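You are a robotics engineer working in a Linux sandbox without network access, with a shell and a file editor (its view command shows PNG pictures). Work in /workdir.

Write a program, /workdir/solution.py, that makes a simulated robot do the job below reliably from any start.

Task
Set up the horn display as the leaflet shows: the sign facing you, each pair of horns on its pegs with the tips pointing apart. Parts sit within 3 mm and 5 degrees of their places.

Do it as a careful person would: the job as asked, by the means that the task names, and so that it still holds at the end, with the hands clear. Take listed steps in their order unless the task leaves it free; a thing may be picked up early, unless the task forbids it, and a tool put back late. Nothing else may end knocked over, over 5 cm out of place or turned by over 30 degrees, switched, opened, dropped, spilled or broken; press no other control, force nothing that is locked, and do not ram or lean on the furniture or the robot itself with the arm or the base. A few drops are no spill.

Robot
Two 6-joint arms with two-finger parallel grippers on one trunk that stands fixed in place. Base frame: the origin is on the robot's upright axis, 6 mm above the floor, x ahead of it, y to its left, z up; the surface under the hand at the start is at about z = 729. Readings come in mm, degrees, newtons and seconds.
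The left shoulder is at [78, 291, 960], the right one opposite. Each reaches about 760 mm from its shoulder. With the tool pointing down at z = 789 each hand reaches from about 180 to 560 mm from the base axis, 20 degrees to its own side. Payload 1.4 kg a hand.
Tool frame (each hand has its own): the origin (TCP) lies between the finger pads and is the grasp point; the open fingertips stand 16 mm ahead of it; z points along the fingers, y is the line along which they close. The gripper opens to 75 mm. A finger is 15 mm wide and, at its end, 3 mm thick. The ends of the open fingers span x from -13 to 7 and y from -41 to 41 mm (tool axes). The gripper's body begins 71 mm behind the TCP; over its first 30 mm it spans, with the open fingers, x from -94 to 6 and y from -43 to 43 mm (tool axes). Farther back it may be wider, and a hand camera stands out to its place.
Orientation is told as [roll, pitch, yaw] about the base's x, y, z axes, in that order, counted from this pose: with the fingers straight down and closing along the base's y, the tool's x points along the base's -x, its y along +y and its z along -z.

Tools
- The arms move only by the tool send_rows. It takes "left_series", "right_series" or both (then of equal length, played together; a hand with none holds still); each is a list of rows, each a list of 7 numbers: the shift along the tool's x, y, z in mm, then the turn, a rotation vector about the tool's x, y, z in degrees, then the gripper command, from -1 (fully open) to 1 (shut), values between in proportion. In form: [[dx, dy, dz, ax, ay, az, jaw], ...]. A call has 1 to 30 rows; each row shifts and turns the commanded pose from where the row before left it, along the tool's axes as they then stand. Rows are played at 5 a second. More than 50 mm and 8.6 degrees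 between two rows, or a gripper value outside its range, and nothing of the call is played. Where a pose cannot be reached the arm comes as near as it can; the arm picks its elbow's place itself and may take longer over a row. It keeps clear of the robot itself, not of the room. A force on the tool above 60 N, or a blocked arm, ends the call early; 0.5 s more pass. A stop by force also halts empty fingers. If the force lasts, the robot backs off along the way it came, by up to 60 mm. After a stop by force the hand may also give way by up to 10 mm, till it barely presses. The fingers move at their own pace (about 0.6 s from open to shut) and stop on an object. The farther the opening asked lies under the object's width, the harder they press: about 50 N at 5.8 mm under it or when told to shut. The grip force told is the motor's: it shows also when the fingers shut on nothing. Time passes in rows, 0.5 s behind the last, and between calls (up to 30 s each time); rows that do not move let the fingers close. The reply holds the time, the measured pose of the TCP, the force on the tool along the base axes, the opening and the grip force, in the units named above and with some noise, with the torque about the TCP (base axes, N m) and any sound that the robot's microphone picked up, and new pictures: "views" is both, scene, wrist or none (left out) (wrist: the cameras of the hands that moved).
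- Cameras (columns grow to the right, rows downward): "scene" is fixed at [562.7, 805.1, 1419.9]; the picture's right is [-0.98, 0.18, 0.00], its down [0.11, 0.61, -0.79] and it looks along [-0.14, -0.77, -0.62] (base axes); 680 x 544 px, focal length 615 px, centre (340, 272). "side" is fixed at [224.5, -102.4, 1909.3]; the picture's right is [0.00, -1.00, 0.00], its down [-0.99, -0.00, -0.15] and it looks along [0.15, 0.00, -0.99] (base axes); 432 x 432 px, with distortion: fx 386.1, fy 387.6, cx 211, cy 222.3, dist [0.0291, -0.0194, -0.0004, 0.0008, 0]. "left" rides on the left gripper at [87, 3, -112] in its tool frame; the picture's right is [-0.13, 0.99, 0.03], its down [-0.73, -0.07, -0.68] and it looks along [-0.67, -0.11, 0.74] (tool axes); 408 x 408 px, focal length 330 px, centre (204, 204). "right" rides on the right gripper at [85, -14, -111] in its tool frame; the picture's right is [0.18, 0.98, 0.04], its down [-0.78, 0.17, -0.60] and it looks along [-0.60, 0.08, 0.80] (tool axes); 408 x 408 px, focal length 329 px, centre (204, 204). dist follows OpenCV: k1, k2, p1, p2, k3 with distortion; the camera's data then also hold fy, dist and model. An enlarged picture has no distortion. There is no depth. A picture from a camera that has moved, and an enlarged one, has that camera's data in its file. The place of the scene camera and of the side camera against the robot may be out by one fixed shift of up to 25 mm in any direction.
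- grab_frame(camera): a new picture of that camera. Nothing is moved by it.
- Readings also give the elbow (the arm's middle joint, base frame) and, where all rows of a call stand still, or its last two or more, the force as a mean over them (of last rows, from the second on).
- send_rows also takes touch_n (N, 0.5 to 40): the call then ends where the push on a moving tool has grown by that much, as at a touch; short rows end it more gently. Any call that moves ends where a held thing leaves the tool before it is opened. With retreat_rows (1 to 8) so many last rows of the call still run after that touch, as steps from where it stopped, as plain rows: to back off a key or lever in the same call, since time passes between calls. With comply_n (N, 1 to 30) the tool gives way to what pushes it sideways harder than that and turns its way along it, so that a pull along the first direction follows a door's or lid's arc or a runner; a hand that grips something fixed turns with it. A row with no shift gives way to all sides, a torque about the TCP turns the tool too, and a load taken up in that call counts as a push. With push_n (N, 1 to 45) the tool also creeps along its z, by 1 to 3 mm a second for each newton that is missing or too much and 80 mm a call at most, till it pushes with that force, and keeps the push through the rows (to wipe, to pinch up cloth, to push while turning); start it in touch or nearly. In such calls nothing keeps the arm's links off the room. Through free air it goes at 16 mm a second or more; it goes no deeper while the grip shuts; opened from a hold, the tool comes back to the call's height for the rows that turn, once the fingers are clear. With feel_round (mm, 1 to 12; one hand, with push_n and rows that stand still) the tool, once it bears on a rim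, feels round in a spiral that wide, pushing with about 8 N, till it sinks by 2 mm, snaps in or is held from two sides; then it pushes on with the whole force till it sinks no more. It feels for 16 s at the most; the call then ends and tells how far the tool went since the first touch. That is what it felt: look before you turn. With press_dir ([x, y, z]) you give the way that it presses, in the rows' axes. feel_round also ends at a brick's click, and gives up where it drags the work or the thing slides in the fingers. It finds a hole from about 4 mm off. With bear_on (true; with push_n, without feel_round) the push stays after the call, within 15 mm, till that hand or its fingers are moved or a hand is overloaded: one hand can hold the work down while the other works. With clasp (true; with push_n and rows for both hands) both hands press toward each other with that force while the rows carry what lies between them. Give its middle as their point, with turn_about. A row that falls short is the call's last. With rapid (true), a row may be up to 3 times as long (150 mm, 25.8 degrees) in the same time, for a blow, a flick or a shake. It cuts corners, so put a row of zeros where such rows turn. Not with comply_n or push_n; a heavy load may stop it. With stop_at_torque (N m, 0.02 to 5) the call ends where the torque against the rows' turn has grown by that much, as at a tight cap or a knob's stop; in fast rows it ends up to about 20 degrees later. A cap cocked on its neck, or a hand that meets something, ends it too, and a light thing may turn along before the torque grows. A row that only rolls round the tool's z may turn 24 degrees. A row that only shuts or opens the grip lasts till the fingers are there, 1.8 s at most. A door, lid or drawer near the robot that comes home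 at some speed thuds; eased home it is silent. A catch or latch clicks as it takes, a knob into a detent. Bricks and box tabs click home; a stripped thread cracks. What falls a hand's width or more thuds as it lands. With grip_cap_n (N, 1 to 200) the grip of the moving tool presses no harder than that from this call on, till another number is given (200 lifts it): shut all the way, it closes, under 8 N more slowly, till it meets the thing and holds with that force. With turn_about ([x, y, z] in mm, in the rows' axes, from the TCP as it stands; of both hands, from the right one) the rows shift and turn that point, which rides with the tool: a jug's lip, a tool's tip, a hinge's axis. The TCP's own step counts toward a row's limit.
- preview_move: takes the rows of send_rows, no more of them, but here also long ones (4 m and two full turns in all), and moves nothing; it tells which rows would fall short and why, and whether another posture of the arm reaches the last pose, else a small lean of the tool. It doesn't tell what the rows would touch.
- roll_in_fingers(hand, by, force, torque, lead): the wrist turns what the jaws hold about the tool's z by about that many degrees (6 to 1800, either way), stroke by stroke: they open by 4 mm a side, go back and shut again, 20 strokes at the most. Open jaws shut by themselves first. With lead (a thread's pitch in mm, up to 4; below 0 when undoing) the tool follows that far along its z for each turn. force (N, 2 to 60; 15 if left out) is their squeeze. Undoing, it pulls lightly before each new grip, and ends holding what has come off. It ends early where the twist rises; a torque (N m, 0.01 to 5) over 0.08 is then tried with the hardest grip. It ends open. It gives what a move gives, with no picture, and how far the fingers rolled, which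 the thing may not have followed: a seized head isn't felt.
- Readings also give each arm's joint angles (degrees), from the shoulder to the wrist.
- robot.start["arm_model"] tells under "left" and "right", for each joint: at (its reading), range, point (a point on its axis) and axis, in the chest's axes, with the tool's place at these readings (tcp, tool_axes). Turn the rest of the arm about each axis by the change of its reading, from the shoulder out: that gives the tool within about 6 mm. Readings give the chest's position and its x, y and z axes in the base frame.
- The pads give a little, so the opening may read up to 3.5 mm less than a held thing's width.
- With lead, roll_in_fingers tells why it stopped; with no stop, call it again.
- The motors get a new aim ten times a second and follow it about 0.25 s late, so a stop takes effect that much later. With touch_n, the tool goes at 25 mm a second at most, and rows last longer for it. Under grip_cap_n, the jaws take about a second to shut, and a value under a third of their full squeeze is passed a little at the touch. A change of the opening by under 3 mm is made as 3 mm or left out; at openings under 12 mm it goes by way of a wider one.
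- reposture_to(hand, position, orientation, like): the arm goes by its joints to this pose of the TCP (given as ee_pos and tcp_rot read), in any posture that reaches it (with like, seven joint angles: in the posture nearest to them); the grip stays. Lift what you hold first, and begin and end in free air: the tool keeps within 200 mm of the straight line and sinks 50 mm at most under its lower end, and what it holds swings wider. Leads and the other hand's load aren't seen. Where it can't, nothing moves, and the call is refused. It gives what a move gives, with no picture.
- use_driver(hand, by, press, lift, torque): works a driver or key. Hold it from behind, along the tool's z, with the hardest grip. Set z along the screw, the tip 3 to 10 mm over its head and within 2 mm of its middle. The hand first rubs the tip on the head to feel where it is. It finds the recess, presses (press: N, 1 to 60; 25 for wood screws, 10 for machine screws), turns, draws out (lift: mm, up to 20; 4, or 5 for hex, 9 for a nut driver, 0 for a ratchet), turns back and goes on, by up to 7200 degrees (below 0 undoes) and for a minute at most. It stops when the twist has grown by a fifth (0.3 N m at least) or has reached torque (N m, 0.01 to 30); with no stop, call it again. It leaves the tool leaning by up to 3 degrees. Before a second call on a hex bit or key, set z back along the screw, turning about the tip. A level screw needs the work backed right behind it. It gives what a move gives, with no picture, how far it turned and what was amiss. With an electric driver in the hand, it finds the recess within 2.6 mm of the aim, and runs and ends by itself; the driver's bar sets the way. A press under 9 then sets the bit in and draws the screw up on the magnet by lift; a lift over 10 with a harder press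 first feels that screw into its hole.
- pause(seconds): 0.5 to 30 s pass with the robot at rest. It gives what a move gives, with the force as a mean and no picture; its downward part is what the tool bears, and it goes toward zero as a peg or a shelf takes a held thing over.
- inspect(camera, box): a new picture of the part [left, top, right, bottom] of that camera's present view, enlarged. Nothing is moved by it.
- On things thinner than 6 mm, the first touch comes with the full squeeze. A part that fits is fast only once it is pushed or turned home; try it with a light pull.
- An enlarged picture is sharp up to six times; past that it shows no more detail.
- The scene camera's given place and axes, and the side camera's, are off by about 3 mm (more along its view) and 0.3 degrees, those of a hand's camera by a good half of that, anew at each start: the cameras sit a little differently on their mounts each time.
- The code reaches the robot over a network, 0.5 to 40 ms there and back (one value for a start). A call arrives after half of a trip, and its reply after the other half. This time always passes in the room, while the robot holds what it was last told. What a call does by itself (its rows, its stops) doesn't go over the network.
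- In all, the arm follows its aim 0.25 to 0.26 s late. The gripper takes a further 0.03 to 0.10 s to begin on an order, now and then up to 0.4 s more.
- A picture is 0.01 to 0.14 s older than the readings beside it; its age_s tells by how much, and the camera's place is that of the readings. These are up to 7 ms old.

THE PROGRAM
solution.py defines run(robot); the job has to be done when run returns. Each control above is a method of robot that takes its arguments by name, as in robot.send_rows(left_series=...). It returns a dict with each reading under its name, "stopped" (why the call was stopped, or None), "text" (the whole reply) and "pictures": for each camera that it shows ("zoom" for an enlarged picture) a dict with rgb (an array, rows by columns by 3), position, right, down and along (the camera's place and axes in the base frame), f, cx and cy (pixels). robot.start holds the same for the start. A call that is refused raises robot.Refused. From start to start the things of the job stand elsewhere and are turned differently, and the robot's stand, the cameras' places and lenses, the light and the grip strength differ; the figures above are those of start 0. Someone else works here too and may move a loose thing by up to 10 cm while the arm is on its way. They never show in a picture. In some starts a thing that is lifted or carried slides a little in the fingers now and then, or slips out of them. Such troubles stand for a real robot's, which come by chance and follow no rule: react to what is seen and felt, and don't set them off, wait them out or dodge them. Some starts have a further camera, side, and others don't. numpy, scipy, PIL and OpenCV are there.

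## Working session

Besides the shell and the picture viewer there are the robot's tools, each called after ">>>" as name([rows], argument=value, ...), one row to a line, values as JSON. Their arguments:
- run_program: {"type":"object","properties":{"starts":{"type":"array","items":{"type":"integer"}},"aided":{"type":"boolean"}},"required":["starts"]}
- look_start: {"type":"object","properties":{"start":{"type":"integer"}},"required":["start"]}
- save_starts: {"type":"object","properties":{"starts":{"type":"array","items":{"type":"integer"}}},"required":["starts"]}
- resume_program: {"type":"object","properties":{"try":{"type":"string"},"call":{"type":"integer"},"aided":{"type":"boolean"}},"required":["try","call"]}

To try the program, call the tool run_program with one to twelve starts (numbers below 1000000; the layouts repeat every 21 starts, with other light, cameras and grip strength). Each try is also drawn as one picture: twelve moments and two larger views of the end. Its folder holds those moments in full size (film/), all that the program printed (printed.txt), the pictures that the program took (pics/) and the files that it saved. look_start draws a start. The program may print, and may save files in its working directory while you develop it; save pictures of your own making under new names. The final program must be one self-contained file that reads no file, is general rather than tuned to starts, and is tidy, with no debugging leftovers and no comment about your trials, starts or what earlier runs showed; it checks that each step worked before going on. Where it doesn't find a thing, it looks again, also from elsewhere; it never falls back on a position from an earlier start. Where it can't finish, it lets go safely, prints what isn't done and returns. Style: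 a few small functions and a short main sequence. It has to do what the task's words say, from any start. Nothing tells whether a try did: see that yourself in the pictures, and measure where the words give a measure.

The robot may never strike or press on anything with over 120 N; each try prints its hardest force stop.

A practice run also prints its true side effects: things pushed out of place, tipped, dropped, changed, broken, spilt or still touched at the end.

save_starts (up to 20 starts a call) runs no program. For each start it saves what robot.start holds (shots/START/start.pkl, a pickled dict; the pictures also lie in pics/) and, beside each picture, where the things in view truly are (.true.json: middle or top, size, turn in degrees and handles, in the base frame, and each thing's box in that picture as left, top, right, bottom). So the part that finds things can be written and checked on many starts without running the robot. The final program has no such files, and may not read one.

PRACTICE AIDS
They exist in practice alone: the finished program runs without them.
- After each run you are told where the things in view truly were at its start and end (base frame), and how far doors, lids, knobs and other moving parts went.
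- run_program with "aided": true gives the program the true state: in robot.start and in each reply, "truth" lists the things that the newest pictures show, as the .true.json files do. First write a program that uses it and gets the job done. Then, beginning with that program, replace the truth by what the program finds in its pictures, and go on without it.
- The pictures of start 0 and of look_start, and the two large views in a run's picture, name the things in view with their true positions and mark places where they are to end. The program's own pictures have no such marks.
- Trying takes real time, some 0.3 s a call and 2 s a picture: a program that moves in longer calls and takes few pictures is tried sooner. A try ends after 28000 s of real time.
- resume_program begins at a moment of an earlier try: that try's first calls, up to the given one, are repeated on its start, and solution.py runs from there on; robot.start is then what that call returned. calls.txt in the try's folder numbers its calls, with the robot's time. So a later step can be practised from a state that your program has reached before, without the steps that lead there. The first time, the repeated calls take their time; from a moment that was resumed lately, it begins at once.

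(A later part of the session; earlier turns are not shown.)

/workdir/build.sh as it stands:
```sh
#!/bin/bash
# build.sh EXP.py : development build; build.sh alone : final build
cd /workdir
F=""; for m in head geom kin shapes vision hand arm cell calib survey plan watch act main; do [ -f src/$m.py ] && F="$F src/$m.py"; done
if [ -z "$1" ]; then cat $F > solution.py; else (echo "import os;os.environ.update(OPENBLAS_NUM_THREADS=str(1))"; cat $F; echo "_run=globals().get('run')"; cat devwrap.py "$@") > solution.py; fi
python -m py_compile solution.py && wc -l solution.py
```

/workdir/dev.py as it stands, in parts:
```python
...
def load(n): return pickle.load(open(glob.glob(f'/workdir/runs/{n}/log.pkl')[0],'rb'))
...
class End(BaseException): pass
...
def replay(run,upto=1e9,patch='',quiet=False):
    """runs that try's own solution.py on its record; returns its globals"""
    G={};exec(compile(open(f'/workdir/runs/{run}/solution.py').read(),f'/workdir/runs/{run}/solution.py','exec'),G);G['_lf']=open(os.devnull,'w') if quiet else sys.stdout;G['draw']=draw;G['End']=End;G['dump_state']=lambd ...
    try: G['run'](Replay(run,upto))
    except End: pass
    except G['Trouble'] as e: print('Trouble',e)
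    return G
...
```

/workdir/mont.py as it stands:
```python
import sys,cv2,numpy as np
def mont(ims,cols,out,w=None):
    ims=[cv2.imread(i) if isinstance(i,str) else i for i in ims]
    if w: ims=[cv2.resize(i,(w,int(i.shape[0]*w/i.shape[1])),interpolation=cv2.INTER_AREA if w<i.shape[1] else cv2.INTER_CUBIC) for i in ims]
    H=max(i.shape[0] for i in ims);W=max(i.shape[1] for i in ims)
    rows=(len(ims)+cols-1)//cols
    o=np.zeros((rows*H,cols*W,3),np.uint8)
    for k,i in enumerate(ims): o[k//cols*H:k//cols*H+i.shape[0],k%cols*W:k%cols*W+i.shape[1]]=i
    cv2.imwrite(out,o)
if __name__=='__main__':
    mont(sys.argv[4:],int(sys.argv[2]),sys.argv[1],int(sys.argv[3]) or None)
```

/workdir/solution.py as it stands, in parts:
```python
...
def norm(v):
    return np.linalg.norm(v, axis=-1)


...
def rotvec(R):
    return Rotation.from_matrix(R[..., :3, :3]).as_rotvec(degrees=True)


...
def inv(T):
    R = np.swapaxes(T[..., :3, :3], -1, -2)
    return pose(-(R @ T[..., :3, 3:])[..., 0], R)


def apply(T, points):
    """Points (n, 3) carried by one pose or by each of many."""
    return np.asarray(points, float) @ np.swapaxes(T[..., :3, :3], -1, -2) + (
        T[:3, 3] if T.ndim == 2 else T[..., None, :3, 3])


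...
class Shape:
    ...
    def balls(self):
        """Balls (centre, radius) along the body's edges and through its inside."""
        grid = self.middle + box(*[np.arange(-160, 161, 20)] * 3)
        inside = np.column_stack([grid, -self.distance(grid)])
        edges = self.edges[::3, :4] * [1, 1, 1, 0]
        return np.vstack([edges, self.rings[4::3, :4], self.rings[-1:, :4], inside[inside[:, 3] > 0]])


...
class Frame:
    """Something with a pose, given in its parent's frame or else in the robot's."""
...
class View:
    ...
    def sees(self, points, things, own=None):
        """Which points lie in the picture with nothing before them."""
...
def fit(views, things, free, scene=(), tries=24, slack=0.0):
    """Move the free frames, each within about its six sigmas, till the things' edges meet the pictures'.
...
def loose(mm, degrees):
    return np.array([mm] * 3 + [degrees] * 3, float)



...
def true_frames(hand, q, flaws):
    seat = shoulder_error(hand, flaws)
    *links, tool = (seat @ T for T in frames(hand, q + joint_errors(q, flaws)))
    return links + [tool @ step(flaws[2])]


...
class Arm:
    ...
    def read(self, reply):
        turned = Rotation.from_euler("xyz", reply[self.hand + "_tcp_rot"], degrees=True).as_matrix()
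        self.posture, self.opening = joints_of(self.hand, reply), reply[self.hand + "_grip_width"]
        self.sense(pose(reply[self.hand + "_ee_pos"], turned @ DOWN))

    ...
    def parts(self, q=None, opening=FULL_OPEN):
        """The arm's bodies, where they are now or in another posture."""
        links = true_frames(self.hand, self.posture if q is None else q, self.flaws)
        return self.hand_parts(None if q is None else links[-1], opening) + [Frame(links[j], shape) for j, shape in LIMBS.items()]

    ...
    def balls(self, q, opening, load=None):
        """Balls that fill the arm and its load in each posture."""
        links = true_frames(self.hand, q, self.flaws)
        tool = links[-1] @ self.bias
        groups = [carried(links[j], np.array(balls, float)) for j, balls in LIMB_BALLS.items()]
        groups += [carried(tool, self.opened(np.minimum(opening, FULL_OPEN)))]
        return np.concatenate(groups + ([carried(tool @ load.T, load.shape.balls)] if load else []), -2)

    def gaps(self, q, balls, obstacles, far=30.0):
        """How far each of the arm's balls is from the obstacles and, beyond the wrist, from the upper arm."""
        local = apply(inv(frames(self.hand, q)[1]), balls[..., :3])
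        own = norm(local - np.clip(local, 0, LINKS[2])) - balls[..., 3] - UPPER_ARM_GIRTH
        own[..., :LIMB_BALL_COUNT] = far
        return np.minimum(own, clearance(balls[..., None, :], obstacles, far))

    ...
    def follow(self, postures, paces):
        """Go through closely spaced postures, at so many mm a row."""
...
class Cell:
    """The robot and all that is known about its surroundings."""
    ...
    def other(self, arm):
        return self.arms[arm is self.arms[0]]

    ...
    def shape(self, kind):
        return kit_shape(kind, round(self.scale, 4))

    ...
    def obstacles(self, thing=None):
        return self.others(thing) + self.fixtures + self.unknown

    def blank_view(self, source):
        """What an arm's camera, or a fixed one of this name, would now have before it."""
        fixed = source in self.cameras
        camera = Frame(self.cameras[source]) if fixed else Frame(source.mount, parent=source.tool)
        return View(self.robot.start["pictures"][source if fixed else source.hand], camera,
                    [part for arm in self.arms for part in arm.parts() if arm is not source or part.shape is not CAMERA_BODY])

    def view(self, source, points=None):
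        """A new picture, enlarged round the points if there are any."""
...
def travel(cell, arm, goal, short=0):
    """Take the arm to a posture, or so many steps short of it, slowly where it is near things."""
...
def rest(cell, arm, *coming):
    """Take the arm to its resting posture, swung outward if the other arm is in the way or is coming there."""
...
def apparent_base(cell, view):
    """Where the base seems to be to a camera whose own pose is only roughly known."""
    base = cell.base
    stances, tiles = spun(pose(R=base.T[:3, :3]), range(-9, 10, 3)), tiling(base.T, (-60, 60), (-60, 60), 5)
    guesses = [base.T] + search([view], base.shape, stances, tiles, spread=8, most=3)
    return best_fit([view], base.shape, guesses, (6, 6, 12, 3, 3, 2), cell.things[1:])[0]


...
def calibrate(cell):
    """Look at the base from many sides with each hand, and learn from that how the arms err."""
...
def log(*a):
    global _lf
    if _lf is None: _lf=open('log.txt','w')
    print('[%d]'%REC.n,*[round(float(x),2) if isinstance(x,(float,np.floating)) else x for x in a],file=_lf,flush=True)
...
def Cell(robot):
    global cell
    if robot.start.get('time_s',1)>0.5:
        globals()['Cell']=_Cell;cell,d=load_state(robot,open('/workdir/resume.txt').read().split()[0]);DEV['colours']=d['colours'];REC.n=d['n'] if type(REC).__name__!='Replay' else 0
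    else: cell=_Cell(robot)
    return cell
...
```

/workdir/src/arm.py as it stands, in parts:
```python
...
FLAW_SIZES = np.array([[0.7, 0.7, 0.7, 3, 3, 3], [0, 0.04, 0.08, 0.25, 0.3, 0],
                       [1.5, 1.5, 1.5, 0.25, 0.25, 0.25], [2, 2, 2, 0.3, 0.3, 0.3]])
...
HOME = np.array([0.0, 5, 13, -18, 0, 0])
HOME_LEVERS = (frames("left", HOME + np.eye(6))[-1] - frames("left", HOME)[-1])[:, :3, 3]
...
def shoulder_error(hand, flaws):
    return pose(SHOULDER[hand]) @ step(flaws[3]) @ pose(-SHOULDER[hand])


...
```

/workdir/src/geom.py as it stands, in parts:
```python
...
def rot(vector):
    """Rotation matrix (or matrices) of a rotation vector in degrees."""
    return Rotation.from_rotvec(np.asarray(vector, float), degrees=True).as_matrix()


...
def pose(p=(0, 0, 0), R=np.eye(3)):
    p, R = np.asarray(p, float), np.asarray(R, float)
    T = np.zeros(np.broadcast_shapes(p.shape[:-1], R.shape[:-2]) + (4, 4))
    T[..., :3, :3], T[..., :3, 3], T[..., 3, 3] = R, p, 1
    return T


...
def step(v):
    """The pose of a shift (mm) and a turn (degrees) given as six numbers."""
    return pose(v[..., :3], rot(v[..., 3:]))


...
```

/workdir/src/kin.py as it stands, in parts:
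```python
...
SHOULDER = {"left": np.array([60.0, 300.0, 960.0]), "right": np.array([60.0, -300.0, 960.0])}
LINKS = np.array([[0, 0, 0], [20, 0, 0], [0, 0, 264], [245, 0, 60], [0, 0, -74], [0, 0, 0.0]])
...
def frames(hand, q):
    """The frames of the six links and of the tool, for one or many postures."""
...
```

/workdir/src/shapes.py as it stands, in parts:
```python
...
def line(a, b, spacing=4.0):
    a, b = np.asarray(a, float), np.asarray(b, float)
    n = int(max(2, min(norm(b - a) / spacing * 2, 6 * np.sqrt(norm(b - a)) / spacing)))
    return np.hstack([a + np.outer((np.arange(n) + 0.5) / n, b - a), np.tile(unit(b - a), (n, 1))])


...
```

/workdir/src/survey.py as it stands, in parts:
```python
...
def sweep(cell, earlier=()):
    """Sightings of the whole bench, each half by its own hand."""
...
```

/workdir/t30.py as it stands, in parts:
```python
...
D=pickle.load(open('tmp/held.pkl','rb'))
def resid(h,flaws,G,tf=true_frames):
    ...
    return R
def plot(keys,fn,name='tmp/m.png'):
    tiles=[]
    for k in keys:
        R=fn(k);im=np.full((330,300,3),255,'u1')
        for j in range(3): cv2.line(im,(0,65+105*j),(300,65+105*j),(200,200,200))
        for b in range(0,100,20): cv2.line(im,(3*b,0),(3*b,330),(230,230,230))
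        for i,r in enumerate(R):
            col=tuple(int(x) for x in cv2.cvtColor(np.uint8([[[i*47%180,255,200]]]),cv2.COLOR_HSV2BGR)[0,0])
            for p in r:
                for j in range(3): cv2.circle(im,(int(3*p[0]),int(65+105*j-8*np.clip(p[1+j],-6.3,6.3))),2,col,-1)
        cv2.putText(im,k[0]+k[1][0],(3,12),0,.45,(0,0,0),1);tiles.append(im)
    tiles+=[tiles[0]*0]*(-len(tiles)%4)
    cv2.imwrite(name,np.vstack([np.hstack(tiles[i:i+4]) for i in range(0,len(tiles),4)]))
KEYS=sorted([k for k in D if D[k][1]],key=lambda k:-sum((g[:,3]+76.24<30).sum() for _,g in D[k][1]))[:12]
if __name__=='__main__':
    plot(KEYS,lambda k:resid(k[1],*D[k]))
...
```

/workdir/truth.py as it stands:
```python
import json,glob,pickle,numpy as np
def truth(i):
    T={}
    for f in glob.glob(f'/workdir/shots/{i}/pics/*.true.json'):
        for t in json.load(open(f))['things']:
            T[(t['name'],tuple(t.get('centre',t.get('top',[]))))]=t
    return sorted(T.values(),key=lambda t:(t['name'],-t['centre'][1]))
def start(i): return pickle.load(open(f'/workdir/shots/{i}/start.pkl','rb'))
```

```bash
cd /workdir && cat > exp12.py <<'EOF'
def main(robot):
    cell=Cell(robot);sightings=calibrate(cell);rnd=cell.random;out=[]
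    pts=apply(cell.base.T, cell.base.shape.edges[::8, :3] * [1, 1, 0] + Z)
    bends=np.array([70,60,52,45,40,36,32,29,26,23,20,17,14,11,8,5,2,8,14,20,26,32,40,52])
    for arm in cell.arms:
        rest(cell,cell.other(arm))
        best=None
        for _ in range(6000):
            q1,lean,pitch,q5,q6=rnd.uniform([-50,68,-90,-80,-110],[50,80,30,80,110])
            q2=lean-.49*bends;q3=bends-76.24
            Q=np.c_[q1+0*bends,q2,q3,pitch-q2-q3,q5+0*bends,q6+0*bends]
            if Q[:,3].max()>-6 or Q[:,3].min()<-170: continue
            E=Q[[0,16]];v=cell.blank_view(arm);sc=[]
            for T in true_frames(arm.hand,E,arm.flaws)[-1]:
                tool=Frame(T,arm.tool.shape);v.camera.parent,v.screens=tool,[tool];sc.append(v.sees(pts,[]).mean()-norm(v.eye-cell.base.middle)/1500)
            if best and min(sc)<=best[0]: continue
            if arm.gaps(E,arm.balls(E,75),cell.obstacles()+cell.other(arm).parts()).min()>8: best=(min(sc),Q)
        log(best[0],best[1][0])
        travel(cell,arm,best[1][0]);guess=None
        for q in best[1]:
            try: arm.follow(np.linspace(arm.posture,q,3),np.full(3,10.))
            except Trouble as e: log(e)
            v=cell.view(arm);seen=Frame(apparent_base(cell,v) if guess is None else guess,cell.base.shape)
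            m=fit([v],[seen],{seen:loose(5,1.5)},[],24);m=fit([v],[seen],{seen:loose(3,1)},[],12);guess=seen.T
            T=cell.base.T@inv(seen.T)@arm.tool.T
            out.append(dict(h=arm.hand,q=arm.posture,S=arm.sensed,T=T,fl=arm.flaws,m=m[0],aim=arm.aim))
            log(arm.posture[2]+76.24,m[0],T[:3,3]-arm.tool.T[:3,3],rotvec(T@inv(arm.tool.T)))
    _pk.dump(out,open('sweep.pkl','wb'))
EOF
bash build.sh exp12.py && python -c "import ast;ast.parse(open('solution.py').read())"
```

```text
2416 solution.py
```

>>> run_program(starts=[35,31,43,21], aided=true)

```text
start 35: the program ran to its end; ended at 123 s after 142 calls; force stops 0; side effects: none; picture: runs/025_start35/film.png
truly, at the start (base frame, mm): stepped side middle [550.0, 169.0, 823.0], turned 90.0 degrees; peg shelf middle [345.0, 155.0, 759.0], turned 93.0 degrees; stepped side middle [568.0, -199.0, 823.0], turned 92.0 degrees; peg shelf middle [357.0, -168.0, 759.0], turned 98.0 degrees; stall sign middle [422.0, -5.0, 778.0], turned 92.0 degrees; black stall horn middle [719.0, 421.0, 741.0], turned -113.0 degrees; black stall horn middle [346.0, 374.0, 774.0], turned -41.0 degrees; gold stall horn middle [387.0, -385.0, 774.0], turned -87.0 degrees; gold stall horn middle [497.0, -407.0, 774.0], turned 64.0 degrees; red stall horn middle [561.0, 253.0, 774.0], turned 171.0 degrees; red stall horn middle [484.0, 390.0, 774.0], turned 72.0 degrees; green stall horn middle [521.0, -361.0, 774.0], turned -140.0 degrees; green stall horn middle [588.0, -313.0, 774.0], turned 134.0 degrees; white stall horn middle [612.0, 361.0, 774.0], turned -75.0 degrees; white stall horn middle [452.0, -238.0, 774.0], turned 84.0 degrees; blue stall horn middle [738.0, -400.0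, 741.0], turned 120.0 degrees
truly, at the end (base frame, mm): stepped side middle [550.0, 169.0, 823.0], turned 90.0 degrees; peg shelf middle [345.0, 155.0, 759.0], turned 93.0 degrees; stepped side middle [568.0, -199.0, 823.0], turned 92.0 degrees; peg shelf middle [357.0, -168.0, 759.0], turned 98.0 degrees; stall sign middle [422.0, -5.0, 778.0], turned 92.0 degrees; black stall horn middle [719.0, 421.0, 741.0], turned -113.0 degrees; black stall horn middle [346.0, 374.0, 774.0], turned -41.0 degrees; gold stall horn middle [387.0, -385.0, 774.0], turned -87.0 degrees; gold stall horn middle [497.0, -407.0, 774.0], turned 64.0 degrees; red stall horn middle [561.0, 253.0, 774.0], turned 171.0 degrees; red stall horn middle [484.0, 390.0, 774.0], turned 72.0 degrees; green stall horn middle [521.0, -361.0, 774.0], turned -140.0 degrees; green stall horn middle [588.0, -313.0, 774.0], turned 134.0 degrees; white stall horn middle [612.0, 361.0, 774.0], turned -75.0 degrees; white stall horn middle [452.0, -238.0, 774.0], turned 84.0 degrees; blue stall horn middle [738.0, -400.0, 741.0], turned 120.0 degrees
calls 142 real 103 cpu 13 MB 147

start 31: the program ran to its end; ended at 127 s after 141 calls; force stops 0; side effects: none; picture: runs/025_start31/film.png
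truly, at the start (base frame, mm): stepped side middle [561.0, 257.0, 837.0], turned 101.0 degrees; peg shelf middle [363.0, 213.0, 773.0], turned 99.0 degrees; stepped side middle [635.0, -133.0, 837.0], turned 101.0 degrees; peg shelf middle [438.0, -140.0, 773.0], turned 101.0 degrees; stall sign middle [463.0, 37.0, 792.0], turned 101.0 degrees; black stall horn middle [307.0, 417.0, 789.0], turned 100.0 degrees; black stall horn middle [475.0, -328.0, 789.0], turned -125.0 degrees; gold stall horn middle [736.0, -295.0, 789.0], turned -48.0 degrees; gold stall horn middle [679.0, -330.0, 789.0], turned 69.0 degrees; blue stall horn middle [441.0, 369.0, 789.0], turned 63.0 degrees; blue stall horn middle [604.0, 449.0, 789.0], turned 106.0 degrees; green stall horn middle [658.0, 331.0, 778.0], turned 28.0 degrees; green stall horn middle [436.0, 290.0, 789.0], turned -15.0 degrees; white stall horn middle [551.0, -359.0, 789.0], turned 126.0 degrees; white stall horn middle [421.0, 426.0, 789.0], turned 171.0 degrees; red stall horn middle [531.0, -183.0, 789.0], turned 26.0 degrees
truly, at the end (base frame, mm): stepped side middle [561.0, 257.0, 837.0], turned 101.0 degrees; peg shelf middle [363.0, 213.0, 773.0], turned 99.0 degrees; stepped side middle [635.0, -133.0, 837.0], turned 101.0 degrees; peg shelf middle [438.0, -140.0, 773.0], turned 101.0 degrees; stall sign middle [463.0, 37.0, 792.0], turned 101.0 degrees; black stall horn middle [307.0, 417.0, 789.0], turned 100.0 degrees; black stall horn middle [475.0, -328.0, 789.0], turned -125.0 degrees; gold stall horn middle [736.0, -295.0, 789.0], turned -48.0 degrees; gold stall horn middle [679.0, -330.0, 789.0], turned 69.0 degrees; blue stall horn middle [441.0, 369.0, 789.0], turned 63.0 degrees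; blue stall horn middle [604.0, 449.0, 789.0], turned 106.0 degrees; green stall horn middle [658.0, 331.0, 778.0], turned 28.0 degrees; green stall horn middle [436.0, 290.0, 789.0], turned -15.0 degrees; white stall horn middle [551.0, -359.0, 789.0], turned 126.0 degrees; white stall horn middle [421.0, 426.0, 789.0], turned 171.0 degrees; red stall horn middle [531.0, -183.0, 789.0], turned 26.0 degrees
calls 141 real 103 cpu 13 MB 145

start 43: the program ran to its end; ended at 122 s after 141 calls; force stops 0; side effects: none; picture: runs/025_start43/film.png
truly, at the start (base frame, mm): stepped side middle [600.0, 113.0, 818.0], turned 88.0 degrees; peg shelf middle [378.0, 122.0, 759.0], turned 99.0 degrees; stepped side middle [560.0, -238.0, 818.0], turned 86.0 degrees; peg shelf middle [380.0, -199.0, 759.0], turned -94.0 degrees; stall sign middle [444.0, -45.0, 777.0], turned 86.0 degrees; black stall horn middle [674.0, 352.0, 763.0], turned -151.0 degrees; black stall horn middle [580.0, 283.0, 773.0], turned -138.0 degrees; red stall horn middle [583.0, -442.0, 773.0], turned -134.0 degrees; red stall horn middle [639.0, 270.0, 773.0], turned 68.0 degrees; gold stall horn middle [472.0, 253.0, 773.0], turned 83.0 degrees; gold stall horn middle [448.0, -476.0, 763.0], turned -5.0 degrees; green stall horn middle [471.0, -327.0, 773.0], turned 74.0 degrees; green stall horn middle [610.0, 366.0, 763.0], turned -103.0 degrees; white stall horn middle [556.0, -382.0, 773.0], turned -72.0 degrees; white stall horn middle [349.0, -403.0, 773.0], turned -119.0 degrees; blue stall horn middle [504.0, -453.0, 763.0], turned -53.0 degrees
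truly, at the end (base frame, mm): stepped side middle [600.0, 113.0, 818.0], turned 88.0 degrees; peg shelf middle [378.0, 122.0, 759.0], turned 99.0 degrees; stepped side middle [560.0, -238.0, 818.0], turned 86.0 degrees; peg shelf middle [380.0, -199.0, 759.0], turned -94.0 degrees; stall sign middle [444.0, -45.0, 777.0], turned 86.0 degrees; black stall horn middle [674.0, 352.0, 763.0], turned -151.0 degrees; black stall horn middle [580.0, 283.0, 773.0], turned -138.0 degrees; red stall horn middle [583.0, -442.0, 773.0], turned -134.0 degrees; red stall horn middle [639.0, 270.0, 773.0], turned 68.0 degrees; gold stall horn middle [472.0, 253.0, 773.0], turned 83.0 degrees; gold stall horn middle [448.0, -476.0, 763.0], turned -5.0 degrees; green stall horn middle [471.0, -327.0, 773.0], turned 74.0 degrees; green stall horn middle [610.0, 366.0, 763.0], turned -103.0 degrees; white stall horn middle [556.0, -382.0, 773.0], turned -72.0 degrees; white stall horn middle [349.0, -403.0, 773.0], turned -119.0 degrees; blue stall horn middle [504.0, -453.0, 763.0], turned -53.0 degrees
calls 141 real 99 cpu 13 MB 146

start 21: the program ran to its end; ended at 127 s after 140 calls; force stops 0; side effects: none; picture: runs/025_start21/film.png
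truly, at the start (base frame, mm): stepped side middle [581.0, 58.0, 823.0], turned 83.0 degrees; peg shelf middle [382.0, 54.0, 759.0], turned -97.0 degrees; stepped side middle [529.0, -339.0, 823.0], turned 83.0 degrees; peg shelf middle [338.0, -284.0, 759.0], turned 83.0 degrees; stall sign middle [418.0, -122.0, 778.0], turned 83.0 degrees; black stall horn middle [613.0, 270.0, 774.0], turned 154.0 degrees; black stall horn middle [479.0, 203.0, 774.0], turned -156.0 degrees; red stall horn middle [625.0, 124.0, 774.0], turned -162.0 degrees; red stall horn middle [467.0, -536.0, 774.0], turned -13.0 degrees; gold stall horn middle [513.0, 377.0, 741.0], turned -164.0 degrees; gold stall horn middle [571.0, 123.0, 774.0], turned -146.0 degrees; green stall horn middle [532.0, -513.0, 774.0], turned 92.0 degrees; green stall horn middle [415.0, -316.0, 774.0], turned -17.0 degrees; white stall horn middle [358.0, -515.0, 774.0], turned 61.0 degrees; white stall horn middle [662.0, -574.0, 741.0], turned 105.0 degrees; blue stall horn middle [678.0, 232.0, 774.0], turned 124.0 degrees
truly, at the end (base frame, mm): stepped side middle [581.0, 58.0, 823.0], turned 83.0 degrees; peg shelf middle [382.0, 54.0, 759.0], turned -97.0 degrees; stepped side middle [529.0, -339.0, 823.0], turned 83.0 degrees; peg shelf middle [338.0, -284.0, 759.0], turned 83.0 degrees; stall sign middle [418.0, -122.0, 778.0], turned 83.0 degrees; black stall horn middle [613.0, 270.0, 774.0], turned 154.0 degrees; black stall horn middle [479.0, 203.0, 774.0], turned -156.0 degrees; red stall horn middle [625.0, 124.0, 774.0], turned -162.0 degrees; red stall horn middle [467.0, -536.0, 774.0], turned -13.0 degrees; gold stall horn middle [513.0, 377.0, 741.0], turned -164.0 degrees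; gold stall horn middle [571.0, 123.0, 774.0], turned -146.0 degrees; green stall horn middle [532.0, -513.0, 774.0], turned 92.0 degrees; green stall horn middle [415.0, -316.0, 774.0], turned -17.0 degrees; white stall horn middle [358.0, -515.0, 774.0], turned 61.0 degrees; white stall horn middle [662.0, -574.0, 741.0], turned 105.0 degrees; blue stall horn middle [678.0, 232.0, 774.0], turned 124.0 degrees
calls 140 real 104 cpu 13 MB 146
```

```bash
cd /workdir && cat > t32.py <<'EOF'
from dev import *
np.set_printoptions(precision=1,suppress=True,linewidth=200)
S={}
for s in (35,31,43,21):
    L=pickle.load(open(f'runs/025_start{s}/sweep.pkl','rb'))
    for h in ('left','right'): S[s,h]=[l for l in L if l['h']==h]
def curves(L,tf):
    o=[]
    for l in L:
        h,q,fl=l['h'],l['q'],l['fl'];M=l['S']@inv(frames(h,q)[-1])@tf(h,q,fl)[-1]
        w=apply(inv(tf(h,q,fl)[-1]),tf(h,q,fl)[3][:3,3])
        e=apply(l['T'],w)-apply(M,w);r=rotvec(l['T']@inv(M));a=np.radians(q[0]);b=q[2]+76.24;ln=np.radians(q[1]+.49*b)
        out=np.array([np.cos(a),np.sin(a),0]);ac=np.cross(Z,out)
        o.append([b,e@out*np.sin(ln)+e[2]*np.cos(ln),-e@out*np.cos(ln)+e[2]*np.sin(ln),e@ac,5*r@ac,l['m'][0]])
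    return np.array(o)
def plot(tf):
    tiles=[]
    for k,L in S.items():
        c=curves(L,tf);im=np.full((330,300,3),255,'u1');cv2.line(im,(0,165),(300,165),(200,200,200))
        for b in range(0,80,10): cv2.line(im,(4*b,0),(4*b,330),(230,230,230))
        for j,col in enumerate([(0,0,255),(0,160,0),(255,0,0),(0,0,0)]):
            cv2.polylines(im,[np.c_[4*c[:,0],165-10*(c[:,1+j]-c[:2,1+j].mean())].astype(int)],False,col,1,cv2.LINE_AA)
        cv2.putText(im,'%s %s'%(k,-L[0]['fl'][0]@HOME_LEVERS),(3,12),0,.45,(0,0,0),1);tiles.append(im)
    cv2.imwrite('tmp/m.png',np.vstack([np.hstack(tiles[i:i+4]) for i in (0,4)]))
if __name__=='__main__':
    import dev
    dev.shifting=lambda q,s:0*q
    plot(dev.true_frames)
EOF
python t32.py
```

```text
(no output)
```

View /workdir/tmp/m.png

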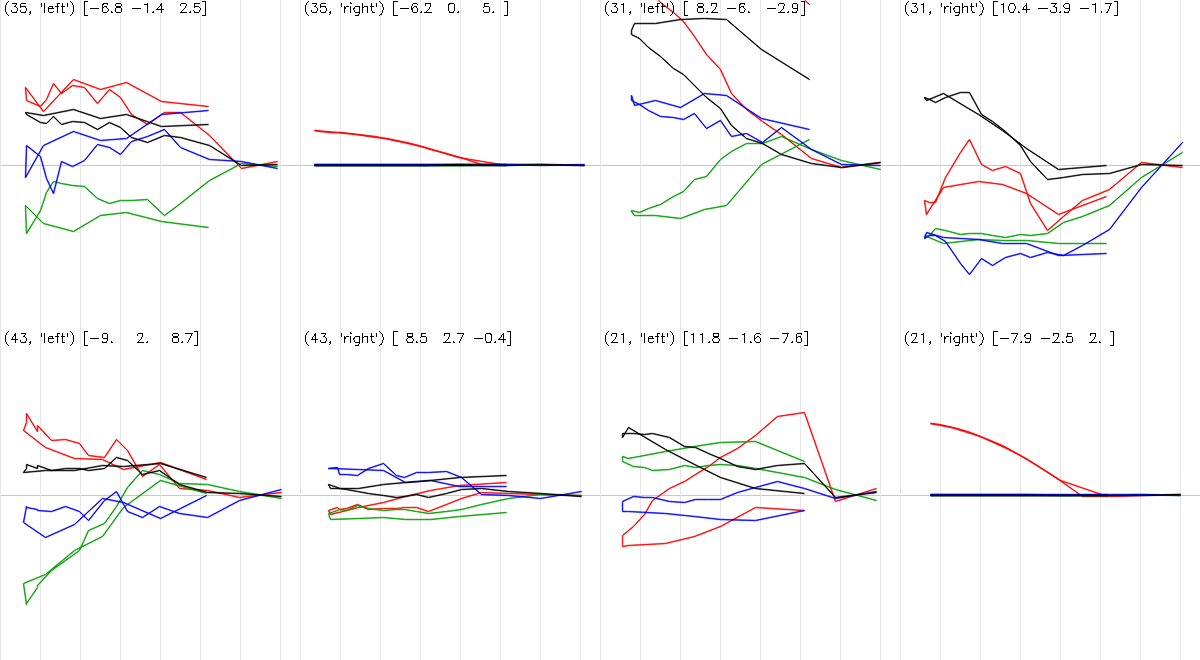

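```bash
cd /workdir && cat > t33.py <<'EOF'
from t30 import *
import dev
from scipy.optimize import least_squares
def loads(q):
    a = np.radians(q);pitch = a[..., 1:4].sum(-1)
    wrist = -np.sin(pitch) * (1 + 0.7 * np.cos(a[..., 4]))
    elbow = wrist + 5.5 * np.cos(a[..., 1] + a[..., 2] - 0.25)
    return np.stack([0 * pitch, elbow + 9 * np.sin(a[..., 1]), elbow, wrist, -0.75 * np.sin(a[..., 4]) * np.cos(pitch), 0 * pitch],-1)
def sh(q,shift,cap,p):
    a, cos, sin = np.moveaxis(np.radians(q), -1, 0), np.cos, np.sin
    pitch, bend = a[1] + a[2] + a[3], a[2] + np.arctan2(LINKS[3, 0], LINKS[3, 2])
    lean, length, lever = a[1] + 0.49 * bend, 516 * cos(bend / 2), 258 * sin(bend / 2)
    swing = (shift[1] * cos(a[0]) - shift[0] * sin(a[0])) / np.maximum(20 + length * sin(lean) - 74 * sin(pitch), 10)
    roll = -swing * cos(pitch) / np.maximum(cos(a[4]), 0.02)
    tip = roll * sin(a[4])
    out = shift[0] * cos(a[0]) + shift[1] * sin(a[0]) + 74 * tip * cos(pitch)
    up = shift[2] - 74 * tip * sin(pitch)
    nod = (out * cos(lean) - up * sin(lean)) / np.maximum(length, 60)
    fold = -(out * sin(lean) + up * cos(lean)) / np.maximum(lever, 2)
    d=np.degrees(np.stack([swing, nod - 0.49 * fold, fold, tip - nod - 0.51 * fold, swing * sin(pitch), roll], -1))
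    return d/np.maximum(1,np.linalg.norm(d,p,axis=-1,keepdims=True)/cap)
def model(cap,p=np.inf,al=0,be=0,c=np.zeros(3),mid=0):
    def tf(h,q,fl):
        s=-(fl[0]+al*fl[1]*loads(HOME))@HOME_LEVERS+be*fl[3,:3]+c
        seat=pose(-fl[0]@HOME_LEVERS-s)@shoulder_error(h,fl)
        d=sh(q,s,cap,p)
        if mid: d=sh(q+mid*d,s,cap,p)
        *l,t=(seat@T for T in frames(h,q+fl[0]+fl[1]*loads(q)+d))
        return l+[t@step(fl[2])]
    return tf
def cost(tf):
    R=np.vstack([r for k,(fl,G) in D.items() for r in resid(k[1],fl,G,tf)])
    return round(np.log1p((R[:,1:4]**2).sum(1)/2).sum())
if __name__=='__main__':
    print('old',cost(true_frames))
    for p in (np.inf,2): print(p,[(cap,cost(model(cap,p))) for cap in (2,3,4,5,6,8,11)])
    for al in (.5,1): print('al',al,[(cap,cost(model(cap,al=al))) for cap in (3,4,5,6,8)])
    for be in (1,): print('be',be,[(cap,cost(model(cap,be=be))) for cap in (3,4,5,6,8)])
    for mid in (.5,1): print('mid',mid,[(cap,cost(model(cap,mid=mid))) for cap in (3,4,5,6,8)])
    for c in (3*Z,-3*Z,2*X,-2*X): print('c',c,[(cap,cost(model(cap,c=c))) for cap in (3,4,5,6,8)])
EOF
python t33.py
```

```text
old 3129
inf [(2, 3644), (3, 3472), (4, 3329), (5, 3202), (6, 3100), (8, 3015), (11, 3038)]
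2 [(2, 3728), (3, 3561), (4, 3436), (5, 3328), (6, 3227), (8, 3078), (11, 3011)]
al 0.5 [(3, 3542), (4, 3376), (5, 3223), (6, 3101), (8, 2983)]
al 1 [(3, 3665), (4, 3453), (5, 3294), (6, 3149), (8, 3000)]
be 1 [(3, 3492), (4, 3339), (5, 3226), (6, 3124), (8, 2998)]
mid 0.5 [(3, 3466), (4, 3317), (5, 3201), (6, 3103), (8, 3033)]
mid 1 [(3, 3461), (4, 3318), (5, 3208), (6, 3128), (8, 3077)]
c [0. 0. 3.] [(3, 3456), (4, 3303), (5, 3190), (6, 3106), (8, 3033)]
c [-0. -0. -3.] [(3, 3543), (4, 3396), (5, 3256), (6, 3145), (8, 3031)]
c [2. 0. 0.] [(3, 3559), (4, 3396), (5, 3260), (6, 3172), (8, 3085)]
c [-2. -0. -0.] [(3, 3506), (4, 3336), (5, 3199), (6, 3101), (8, 2977)]
```

```bash
cd /workdir && cat > tmp/a.py <<'EOF'
from t33 import *
def fitk(k,mk):
    fl,G=D[k]
    def f(x):
        r=np.vstack(resid(k[1],fl,G,mk(x)))[:,1:4]
        return np.r_[(r*np.sqrt(np.log1p((r**2).sum(1)/2)/((r**2).sum(1)+1e-9))[:,None]).ravel(),x/3]
    s=min((least_squares(f,x0,diff_step=None,max_nfev=15) for x0 in (np.zeros(3),)),key=lambda s:s.cost);return round(2*s.cost),s.x
for k in KEYS[:8]:
    fl,G=D[k];r=np.vstack(resid(k[1],fl,G))[:,1:4]
    print(k,-fl[0]@HOME_LEVERS,fl[3,:3],-(fl[1]*loads(HOME))@HOME_LEVERS,round(np.log1p((r**2).sum(1)/2).sum()))
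    print('    ',*['%d %s'%fitk(k,lambda x:model(cap,c=x)) for cap in (4.6,5.7,7,8.6,11.5,17)],flush=True)
EOF
time python - < tmp/a.py
```

```text
('023_start31', 'left') [ 4.1 -2.2 -6. ] [ 0.  -1.2  0.1] [2.7 0.  2.7] 413
     346 [ 2.1  4.  -5.8] 355 [ 2.8  3.4 -6.4] 363 [ 3.5  3.4 -6.1] 374 [ 4.   3.2 -5.9] 398 [ 3.5  2.7 -4.3] 413 [-0.5 -0.5  0.3]
('024_start35', 'left') [-4.4  1.1  3.9] [ 0.7 -0.5  0.7] [-1.4  0.   0.4] 167
     102 [-2.1 -2.1  4.7] 100 [-3.2 -2.6  5. ] 102 [-4.3 -2.7  4.9] 107 [-5.3 -2.3  4.6] 130 [-5.  -0.2  3. ] 162 [ 2.8 -0.9  0.8]
('021_start7', 'left') [ 4.2  3.5 -4.6] [ 0.7 -0.5  1.6] [-0.2  0.   1.1] 161
     157 [-0.6 -0.4  0.2] 157 [-0.6 -0.4  0.2] 157 [-0.6 -0.4  0.2] 157 [-0.6 -0.4  0.2] 157 [-0.6 -0.4  0.2] 157 [-0.6 -0.4  0.2]
('024_start43', 'left') [-9.1  1.1  8. ] [-4.   0.8 -2.4] [-3.2  0.  -1.6] 164
     108 [1.1 3.7 3.7] 101 [1.2 3.9 1. ] 97 [-0.1  3.6  0.1] 101 [-1.5  3.8 -0.9] 117 [-3.1  4.5 -1.2] 198 [ 7.7 -0.7  0.4]
('023_start27', 'right') [ 8.8 -1.5 -6.4] [0.4 0.2 0. ] [1.8 0.  3.1] 175
     170 [-3.2 -0.5  4.5] 169 [-2.1 -0.7  4.4] 169 [-1.   0.4  3.4] 168 [-0.6 -0.2  2.6] 167 [-0.3 -0.2  1.2] 164 [ 0.8 -0.6  0.4]
('023_start21', 'right') [-4.7 -4.3  3.1] [ 0.1  0.2 -1.1] [-1.3  0.   0.6] 162
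     153 [ 1.8  0.7 -0.2] 152 [ 1.2  0.1 -0. ] 153 [ 0.5 -0.5  0.1] 152 [-0.3  1.  -0.5] 153 [ 0.7  0.6 -0.4] 153 [ 0.7  0.6 -0.4]
('021_start14', 'left') [-6.1  0.   3.2] [-0.1 -0.9 -0.6] [-0.2  0.   1.1] 171
     149 [0.3 0.2 3.6] 148 [-0.5  0.5  3.8] 148 [-1.2  0.7  3.3] 148 [-2.2  1.5  3.2] 158 [ 1.1 -0.1  0.3] 158 [ 1.1 -0.1  0.3]
('024_start42', 'right') [-9.1 -1.9  2.5] [-0.4 -0.1 -2.2] [1.9 0.  1.6] 105
     68 [4.9 0.7 0.5] 68 [ 4.1  0.5 -0.1] 68 [ 3.4  0.8 -0.1] 67 [ 2.7  0.4 -0.4] 69 [ 1.2  0.2 -1.2] 80 [-2.   1.3 -2.9]
real	0m5.927s
user	0m5.888s
sys	0m0.036s
```

```bash
cd /workdir && sed -n 34,60p dev.py
```

```text
            r=c[2]
            if isinstance(r,str): raise s.Refused(r)
            s.n+=1
            for p in r['pictures'].values(): p['rgb']=cv2.imdecode(p['rgb'],1)
            if 'time_s' in r: s.last=r
            if r.get('truth'): s.truth=r['truth']
            return r
        return call
def replay(run,upto=1e9,patch='',quiet=False):
    """runs that try's own solution.py on its record; returns its globals"""
    G={};exec(compile(open(f'/workdir/runs/{run}/solution.py').read(),f'/workdir/runs/{run}/solution.py','exec'),G);G['_lf']=open(os.devnull,'w') if quiet else sys.stdout;G['draw']=draw;G['End']=End;G['dump_state']=lambda *a,**k:0;exec(patch,G)
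    try: G['run'](Replay(run,upto))
    except End: pass
    except G['Trouble'] as e: print('Trouble',e)
    return G
class Fake:
    """kinematic stand-in for the robot"""
    class Refused(Exception): pass
    def __init__(s,i): s.start=start(i);s.r=dict(s.start);s.T={h:rd(s.r,h) for h in SHOULDER};s.rows=0
    def send_rows(s,**k):
        for h in SHOULDER:
            for row in k.get(h+'_series',[]):
                assert norm(np.array(row[:3]))<=50 and norm(np.array(row[3:6]))<=8.6,row
                s.T[h]=s.T[h]@step(np.array(row[:6]));s.r[h+'_grip_width']=(1-row[6])*37.5;s.rows+=1
            q=solve_arm(h,s.T[h])[0];g=1 if h=='left' else -1
            s.r[h+'_ee_pos']=s.T[h][:3,3];s.r[h+'_tcp_rot']=Rotation.from_matrix(s.T[h][:3,:3]@DOWN).as_euler('xyz',degrees=True);s.r[h+'_joint angles']=[-g*q[0],q[1],0,q[2]+90,q[3]+90,g*q[4]+90,g*q[5]]
        s.rows+=3;return s.r
```

```bash
cd /workdir && cat > cal.py <<'EOF'
# dump the data of the last adjust() of recorded runs -> tmp/cal_RUN.pkl
from dev import *
patch='''
_adj=adjust
def adjust(cell,S):
    global CAL
    _adj(cell,S)
    CAL=dict(things=[(t.kind,t.T) for t in cell.things],scale=cell.scale,arms=[(a.flaws,a.mount) for a in cell.arms],
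      S=[(s.arm.hand,s.sensed,s.posture,{cell.things.index(t):m for t,m in s.marks.items()}) for s in S])
def find_leaflet(*a): raise End()
'''
for run in sys.argv[1:]:
    if os.path.exists(f'tmp/cal_{run}.pkl'): continue
    G=replay(run,patch=patch,quiet=True);pickle.dump(G['CAL'],open(f'tmp/cal_{run}.pkl','wb'))
    print(run,len(G['CAL']['S']),np.sort([s[2][2]+76.24 for s in G['CAL']['S']])[:8].round(),flush=True)
EOF
(timeout 560 python cal.py 024_start35 024_start43 024_start42 024_start52 024_start28 024_start55 024_start50 024_start48 > tmp/c1.txt 2>&1 &); timeout 560 python cal.py 023_start31 023_start21 023_start27 023_start23 021_start14 021_start7 023_start32 023_start34; sleep 10; cat tmp/c1.txt
```

```text
023_start31 88 [20. 21. 22. 22. 23. 26. 27. 31.]
023_start21 40 [29. 29. 33. 34. 35. 37. 40. 48.]
023_start27 40 [38. 40. 42. 44. 45. 45. 46. 47.]
023_start23 40 [33. 40. 43. 44. 45. 45. 46. 51.]
021_start14 40 [29. 34. 35. 42. 42. 43. 44. 45.]
021_start7 40 [26. 29. 29. 33. 33. 45. 45. 46.]
023_start32 40 [23. 34. 36. 37. 38. 39. 39. 41.]
023_start34 64 [35. 42. 42. 43. 44. 44. 49. 51.]
024_start35 41 [22. 38. 39. 39. 39. 40. 41. 43.]
024_start43 40 [21. 25. 26. 27. 33. 33. 40. 41.]
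024_start42 40 [20. 23. 24. 27. 27. 30. 30. 32.]
024_start52 40 [25. 25. 28. 28. 29. 30. 32. 35.]
024_start28 40 [21. 26. 29. 33. 34. 34. 38. 39.]
024_start55 40 [16. 31. 38. 40. 47. 49. 54. 56.]
024_start50 40 [21. 24. 30. 32. 36. 38. 44. 46.]
024_start48 40 [22. 23. 24. 29. 33. 35. 35. 35.]
```

```bash
cd /workdir && cat > t34.py <<'EOF'
from t33 import *
RUNS=[f[8:-4] for f in sorted(glob.glob('tmp/cal_*.pkl'))]
CAL={r:pickle.load(open(f'tmp/cal_{r}.pkl','rb')) for r in RUNS}
def hres(h,fl,G,tf):
    if not G: return np.zeros(0)
    r=np.vstack(resid(h,fl,G,tf))[:,1:4]
    return (r*np.sqrt(np.log1p((r**2).sum(1)/2)/((r**2).sum(1)+1e-9))[:,None]).ravel()
def refit(run,tf,sizes=FLAW_SIZES,held=0):
    C=CAL[run];poses=np.array([T for _,T in C['things']]);n=2*sizes.size
    data=[[np.array(c) for c in zip(*[(S,q,i,*m) for hh,S,q,M in C['S'] if hh==h for i,m in M.items()])] for h in SHOULDER]
    pre=[d[0]@inv(frames(h,d[1])[-1]) for h,d in zip(SHOULDER,data)]
    def unpack(x):
        mv=x[n+1:].reshape(-1,4)
        return x[:n].reshape(2,-1,6)*sizes,1+.04*x[n],pose(poses[:,:3,3]+50*mv[:,:3],rot(10*mv[:,3:]*Z)@poses[:,:3,:3])
    def f(x,held):
        (flaws,sc,moved),found=unpack(x),[x]
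        for h,own,(S,q,which,lm,rays),P,(_,mount) in zip(SHOULDER,flaws,data,pre,C['arms']):
            seen=apply(inv(P@tf(h,q,own)[-1]@mount)@moved[which],lm*sc)
            miss=(seen-rays*norm(seen)[...,None]).reshape(len(seen),-1)/1.2
            found.append((miss/(1+norm(miss)[:,None]**2/9)**.35).ravel())
            if held: found.append(held*hres(h,own,D[run,h][1],tf))
        return np.concatenate(found)
    x0=np.r_[np.ravel([np.pad(a[0],((0,len(sizes)-4),(0,0)))/np.maximum(sizes,1e-9) for a in C['arms']]),(C['scale']-1)/.04,np.zeros(4*len(poses))]
    s=least_squares(f,x0,max_nfev=12,ftol=1e-3,args=(held,));fl=unpack(s.x)[0]
    return (f(s.x,0)**2).sum(),sum((hres(h,o,D[run,h][1],tf)**2).sum() for h,o in zip(SHOULDER,fl)),fl,unpack(s.x)[2]
def total(name,tf,**k):
    R=[refit(r,tf,**k) for r in RUNS];print(name,round(sum(r[0] for r in R)),round(sum(r[1] for r in R)),[round(r[0]) for r in R],flush=True);return R
EOF
cat > tmp/a.py <<'EOF'
from t34 import *
print(RUNS)
total('old',true_frames)
total('cap5.7',model(5.7))
total('cap8',model(8))
EOF
cat > tmp/b.py <<'EOF'
from t34 import *
total('cap8 al1',model(8,al=1))
total('cap11',model(11.5))
total('cap8 be',model(8,be=1))
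EOF
(timeout 550 python - < tmp/b.py > tmp/c1.txt 2>&1 &); time timeout 550 python - < tmp/a.py; sleep 5; cat tmp/c1.txt
```

```text
['021_start14', '021_start7', '023_start21', '023_start23', '023_start27', '023_start31', '023_start32', '023_start34', '024_start28', '024_start35', '024_start42', '024_start43', '024_start48', '024_start50', '024_start52', '024_start55']
old 4956 2881 [294, 336, 285, 281, 269, 363, 237, 365, 203, 309, 359, 399, 288, 331, 281, 355]
cap5.7 4842 2681 [285, 323, 284, 279, 271, 360, 229, 367, 210, 288, 338, 378, 293, 312, 284, 340]
cap8 4820 2478 [285, 323, 280, 276, 272, 359, 229, 367, 210, 288, 326, 396, 285, 309, 277, 340]
cap8 al1 4891 2530 [285, 324, 300, 274, 272, 360, 231, 365, 209, 288, 325, 385, 345, 309, 278, 342]
cap11 4813 2519 [285, 323, 290, 277, 272, 359, 229, 367, 210, 288, 318, 396, 274, 309, 276, 340]
cap8 be 4798 2495 [285, 323, 280, 273, 271, 357, 229, 366, 209, 288, 324, 384, 281, 308, 278, 340]
real	0m10.122s
user	0m9.733s
sys	0m0.171s
```

```bash
cd /workdir && cat > tmp/a.py <<'EOF'
from t34 import *
def free(cap,p=np.inf,**k):
    return lambda h,q,fl: model(cap,p,c=fl[4,:3],**k)(h,q,fl)
sz=lambda s:np.vstack([FLAW_SIZES,[s,s,s,0,0,0]])
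for cap in (5.7,7,8.6,11.5):
    R=total('joint %s'%cap,free(cap),sizes=sz(3),held=1)
    if cap==8.6:
        for r,x in zip(RUNS,R): print(r,*[(-f[0]@HOME_LEVERS,f[4,:3],f[3,:3]) for f in x[2] if abs(f[4]).max()>1.5])
for cap in (8.6,11.5): total('joint 2norm %s'%cap,free(cap,2),sizes=sz(3),held=1)
total('joint nofree',model(8.6),held=1)
total('joint be',model(8.6,be=1),held=1)
total('joint mid',free(8.6,mid=1),sizes=sz(3),held=1)
total('free',free(8.6),sizes=sz(2))
EOF
time timeout 550 python - < tmp/a.py | sed 's/array//g' | cut -c1-170
```

```text
joint 5.7 4893 1933 [293, 324, 291, 297, 283, 370, 232, 367, 213, 294, 340, 380, 285, 302, 286, 336]
joint 7 4893 1937 [294, 324, 290, 291, 283, 371, 232, 368, 213, 295, 331, 392, 286, 300, 282, 342]
joint 8.6 4872 1960 [293, 324, 289, 285, 283, 370, 232, 368, 213, 295, 325, 393, 281, 300, 279, 342]
021_start14 (([-7.6,  0.5,  2.5]), ([-1.4,  0.8,  4.3]), ([ 0.1, -1. , -1.9]))
021_start7 (([ 3. ,  2.3, -3.7]), ([ 0.7, -1.5,  0.2]), ([ 0.4, -1.2,  1.4])) (([-4. , -3.8,  3.4]), ([-0.3, -3.9, -0.2]), ([ 2. ,  1.2, -2.2]))
023_start21 (([15.4, -3.4, -2.8]), ([-2.1, -1.2,  4.1]), ([ 1. ,  1. , -1.6]))
023_start23 (([21.6, -1.9, -1.8]), ([-0. ,  2.6, -1.1]), ([ 1.3, -0.3, -2.1]))
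023_start27 (([13. ,  1.8,  0.2]), ([ 1.6, -0.4,  0.5]), ([0.4, 0.2, 0.2])) (([10.8, -0.2, -4.1]), ([-2.4, -0.8,  2.2]), ([-1.2,  0.4, -0.6]))
023_start31 (([ 5.3, -3.9, -5.3]), ([ 2.6,  4. , -5.8]), ([1.2, 0.9, 0.9])) (([13.1, -2.7, -1.5]), ([-2.8,  2. , -0.5]), ([ 0.4,  1.6, -1.5]))
023_start32
023_start34 (([-11. ,  -1.6,   2.4]), ([ 2.6, -0. ,  0.2]), ([-0.8,  1.7, -0.1]))
024_start28
024_start35 (([-7.7,  0.2,  1.8]), ([-1.7, -1.2,  5.9]), ([ 0.6, -1.4, -0.2])) (([-7.3, -1.3,  2.3]), ([-0.2, -1.8, -0.3]), ([ 1.4,  0.1, -0.6]))
024_start42 (([14.5, -2.9, -3.7]), ([-0.5, -0.4,  2.3]), ([0.3, 1.8, 0.5]))
024_start43 (([-12.3,   4.4,   4.9]), ([2.9, 0.7, 1.9]), ([ 0.2, -0.8,  0.3])) (([ 9.5,  0.2, -1.1]), ([-0. , -2.3,  2.7]), ([-0.2, -0.3, -0.1]))
024_start48 (([11.3,  1.8, -0.2]), ([-1.5,  0.5, -0.8]), ([-0.5,  0.6, -0.3]))
024_start50 (([10.2, -2. , -0.2]), ([ 0.5, -1.8,  3.5]), ([-0.6, -0.2, -0.2]))
024_start52 (([11.6, -3. , -1. ]), ([ 0.5, -1.3,  1.8]), ([ 0.4,  1.4, -0.6]))
024_start55 (([-12.2,   3.5,   2. ]), ([-1.6,  1. ,  1.8]), ([-0.2, -1.3, -1.4]))
joint 11.5 4855 2080 [292, 324, 294, 279, 282, 362, 232, 367, 213, 291, 318, 397, 275, 308, 278, 342]
joint 2norm 8.6 4900 1935 [293, 324, 290, 297, 283, 370, 232, 368, 213, 295, 332, 392, 287, 300, 282, 343]
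joint 2norm 11.5 4869 1973 [293, 324, 290, 286, 282, 370, 232, 368, 213, 294, 323, 394, 279, 300, 279, 342]
joint nofree 4901 2032 [292, 326, 292, 288, 283, 362, 232, 369, 213, 298, 326, 401, 283, 312, 281, 342]
joint be 4893 2029 [292, 326, 298, 284, 282, 362, 232, 369, 213, 295, 326, 398, 281, 311, 281, 343]
joint mid 5059 2050 [292, 325, 321, 345, 296, 370, 230, 367, 210, 293, 341, 381, 297, 328, 311, 352]
free 4802 2492 [285, 322, 279, 276, 271, 357, 229, 366, 209, 287, 323, 389, 280, 307, 281, 340]
real	5m37.042s
user	5m36.238s
sys	0m0.673s
```

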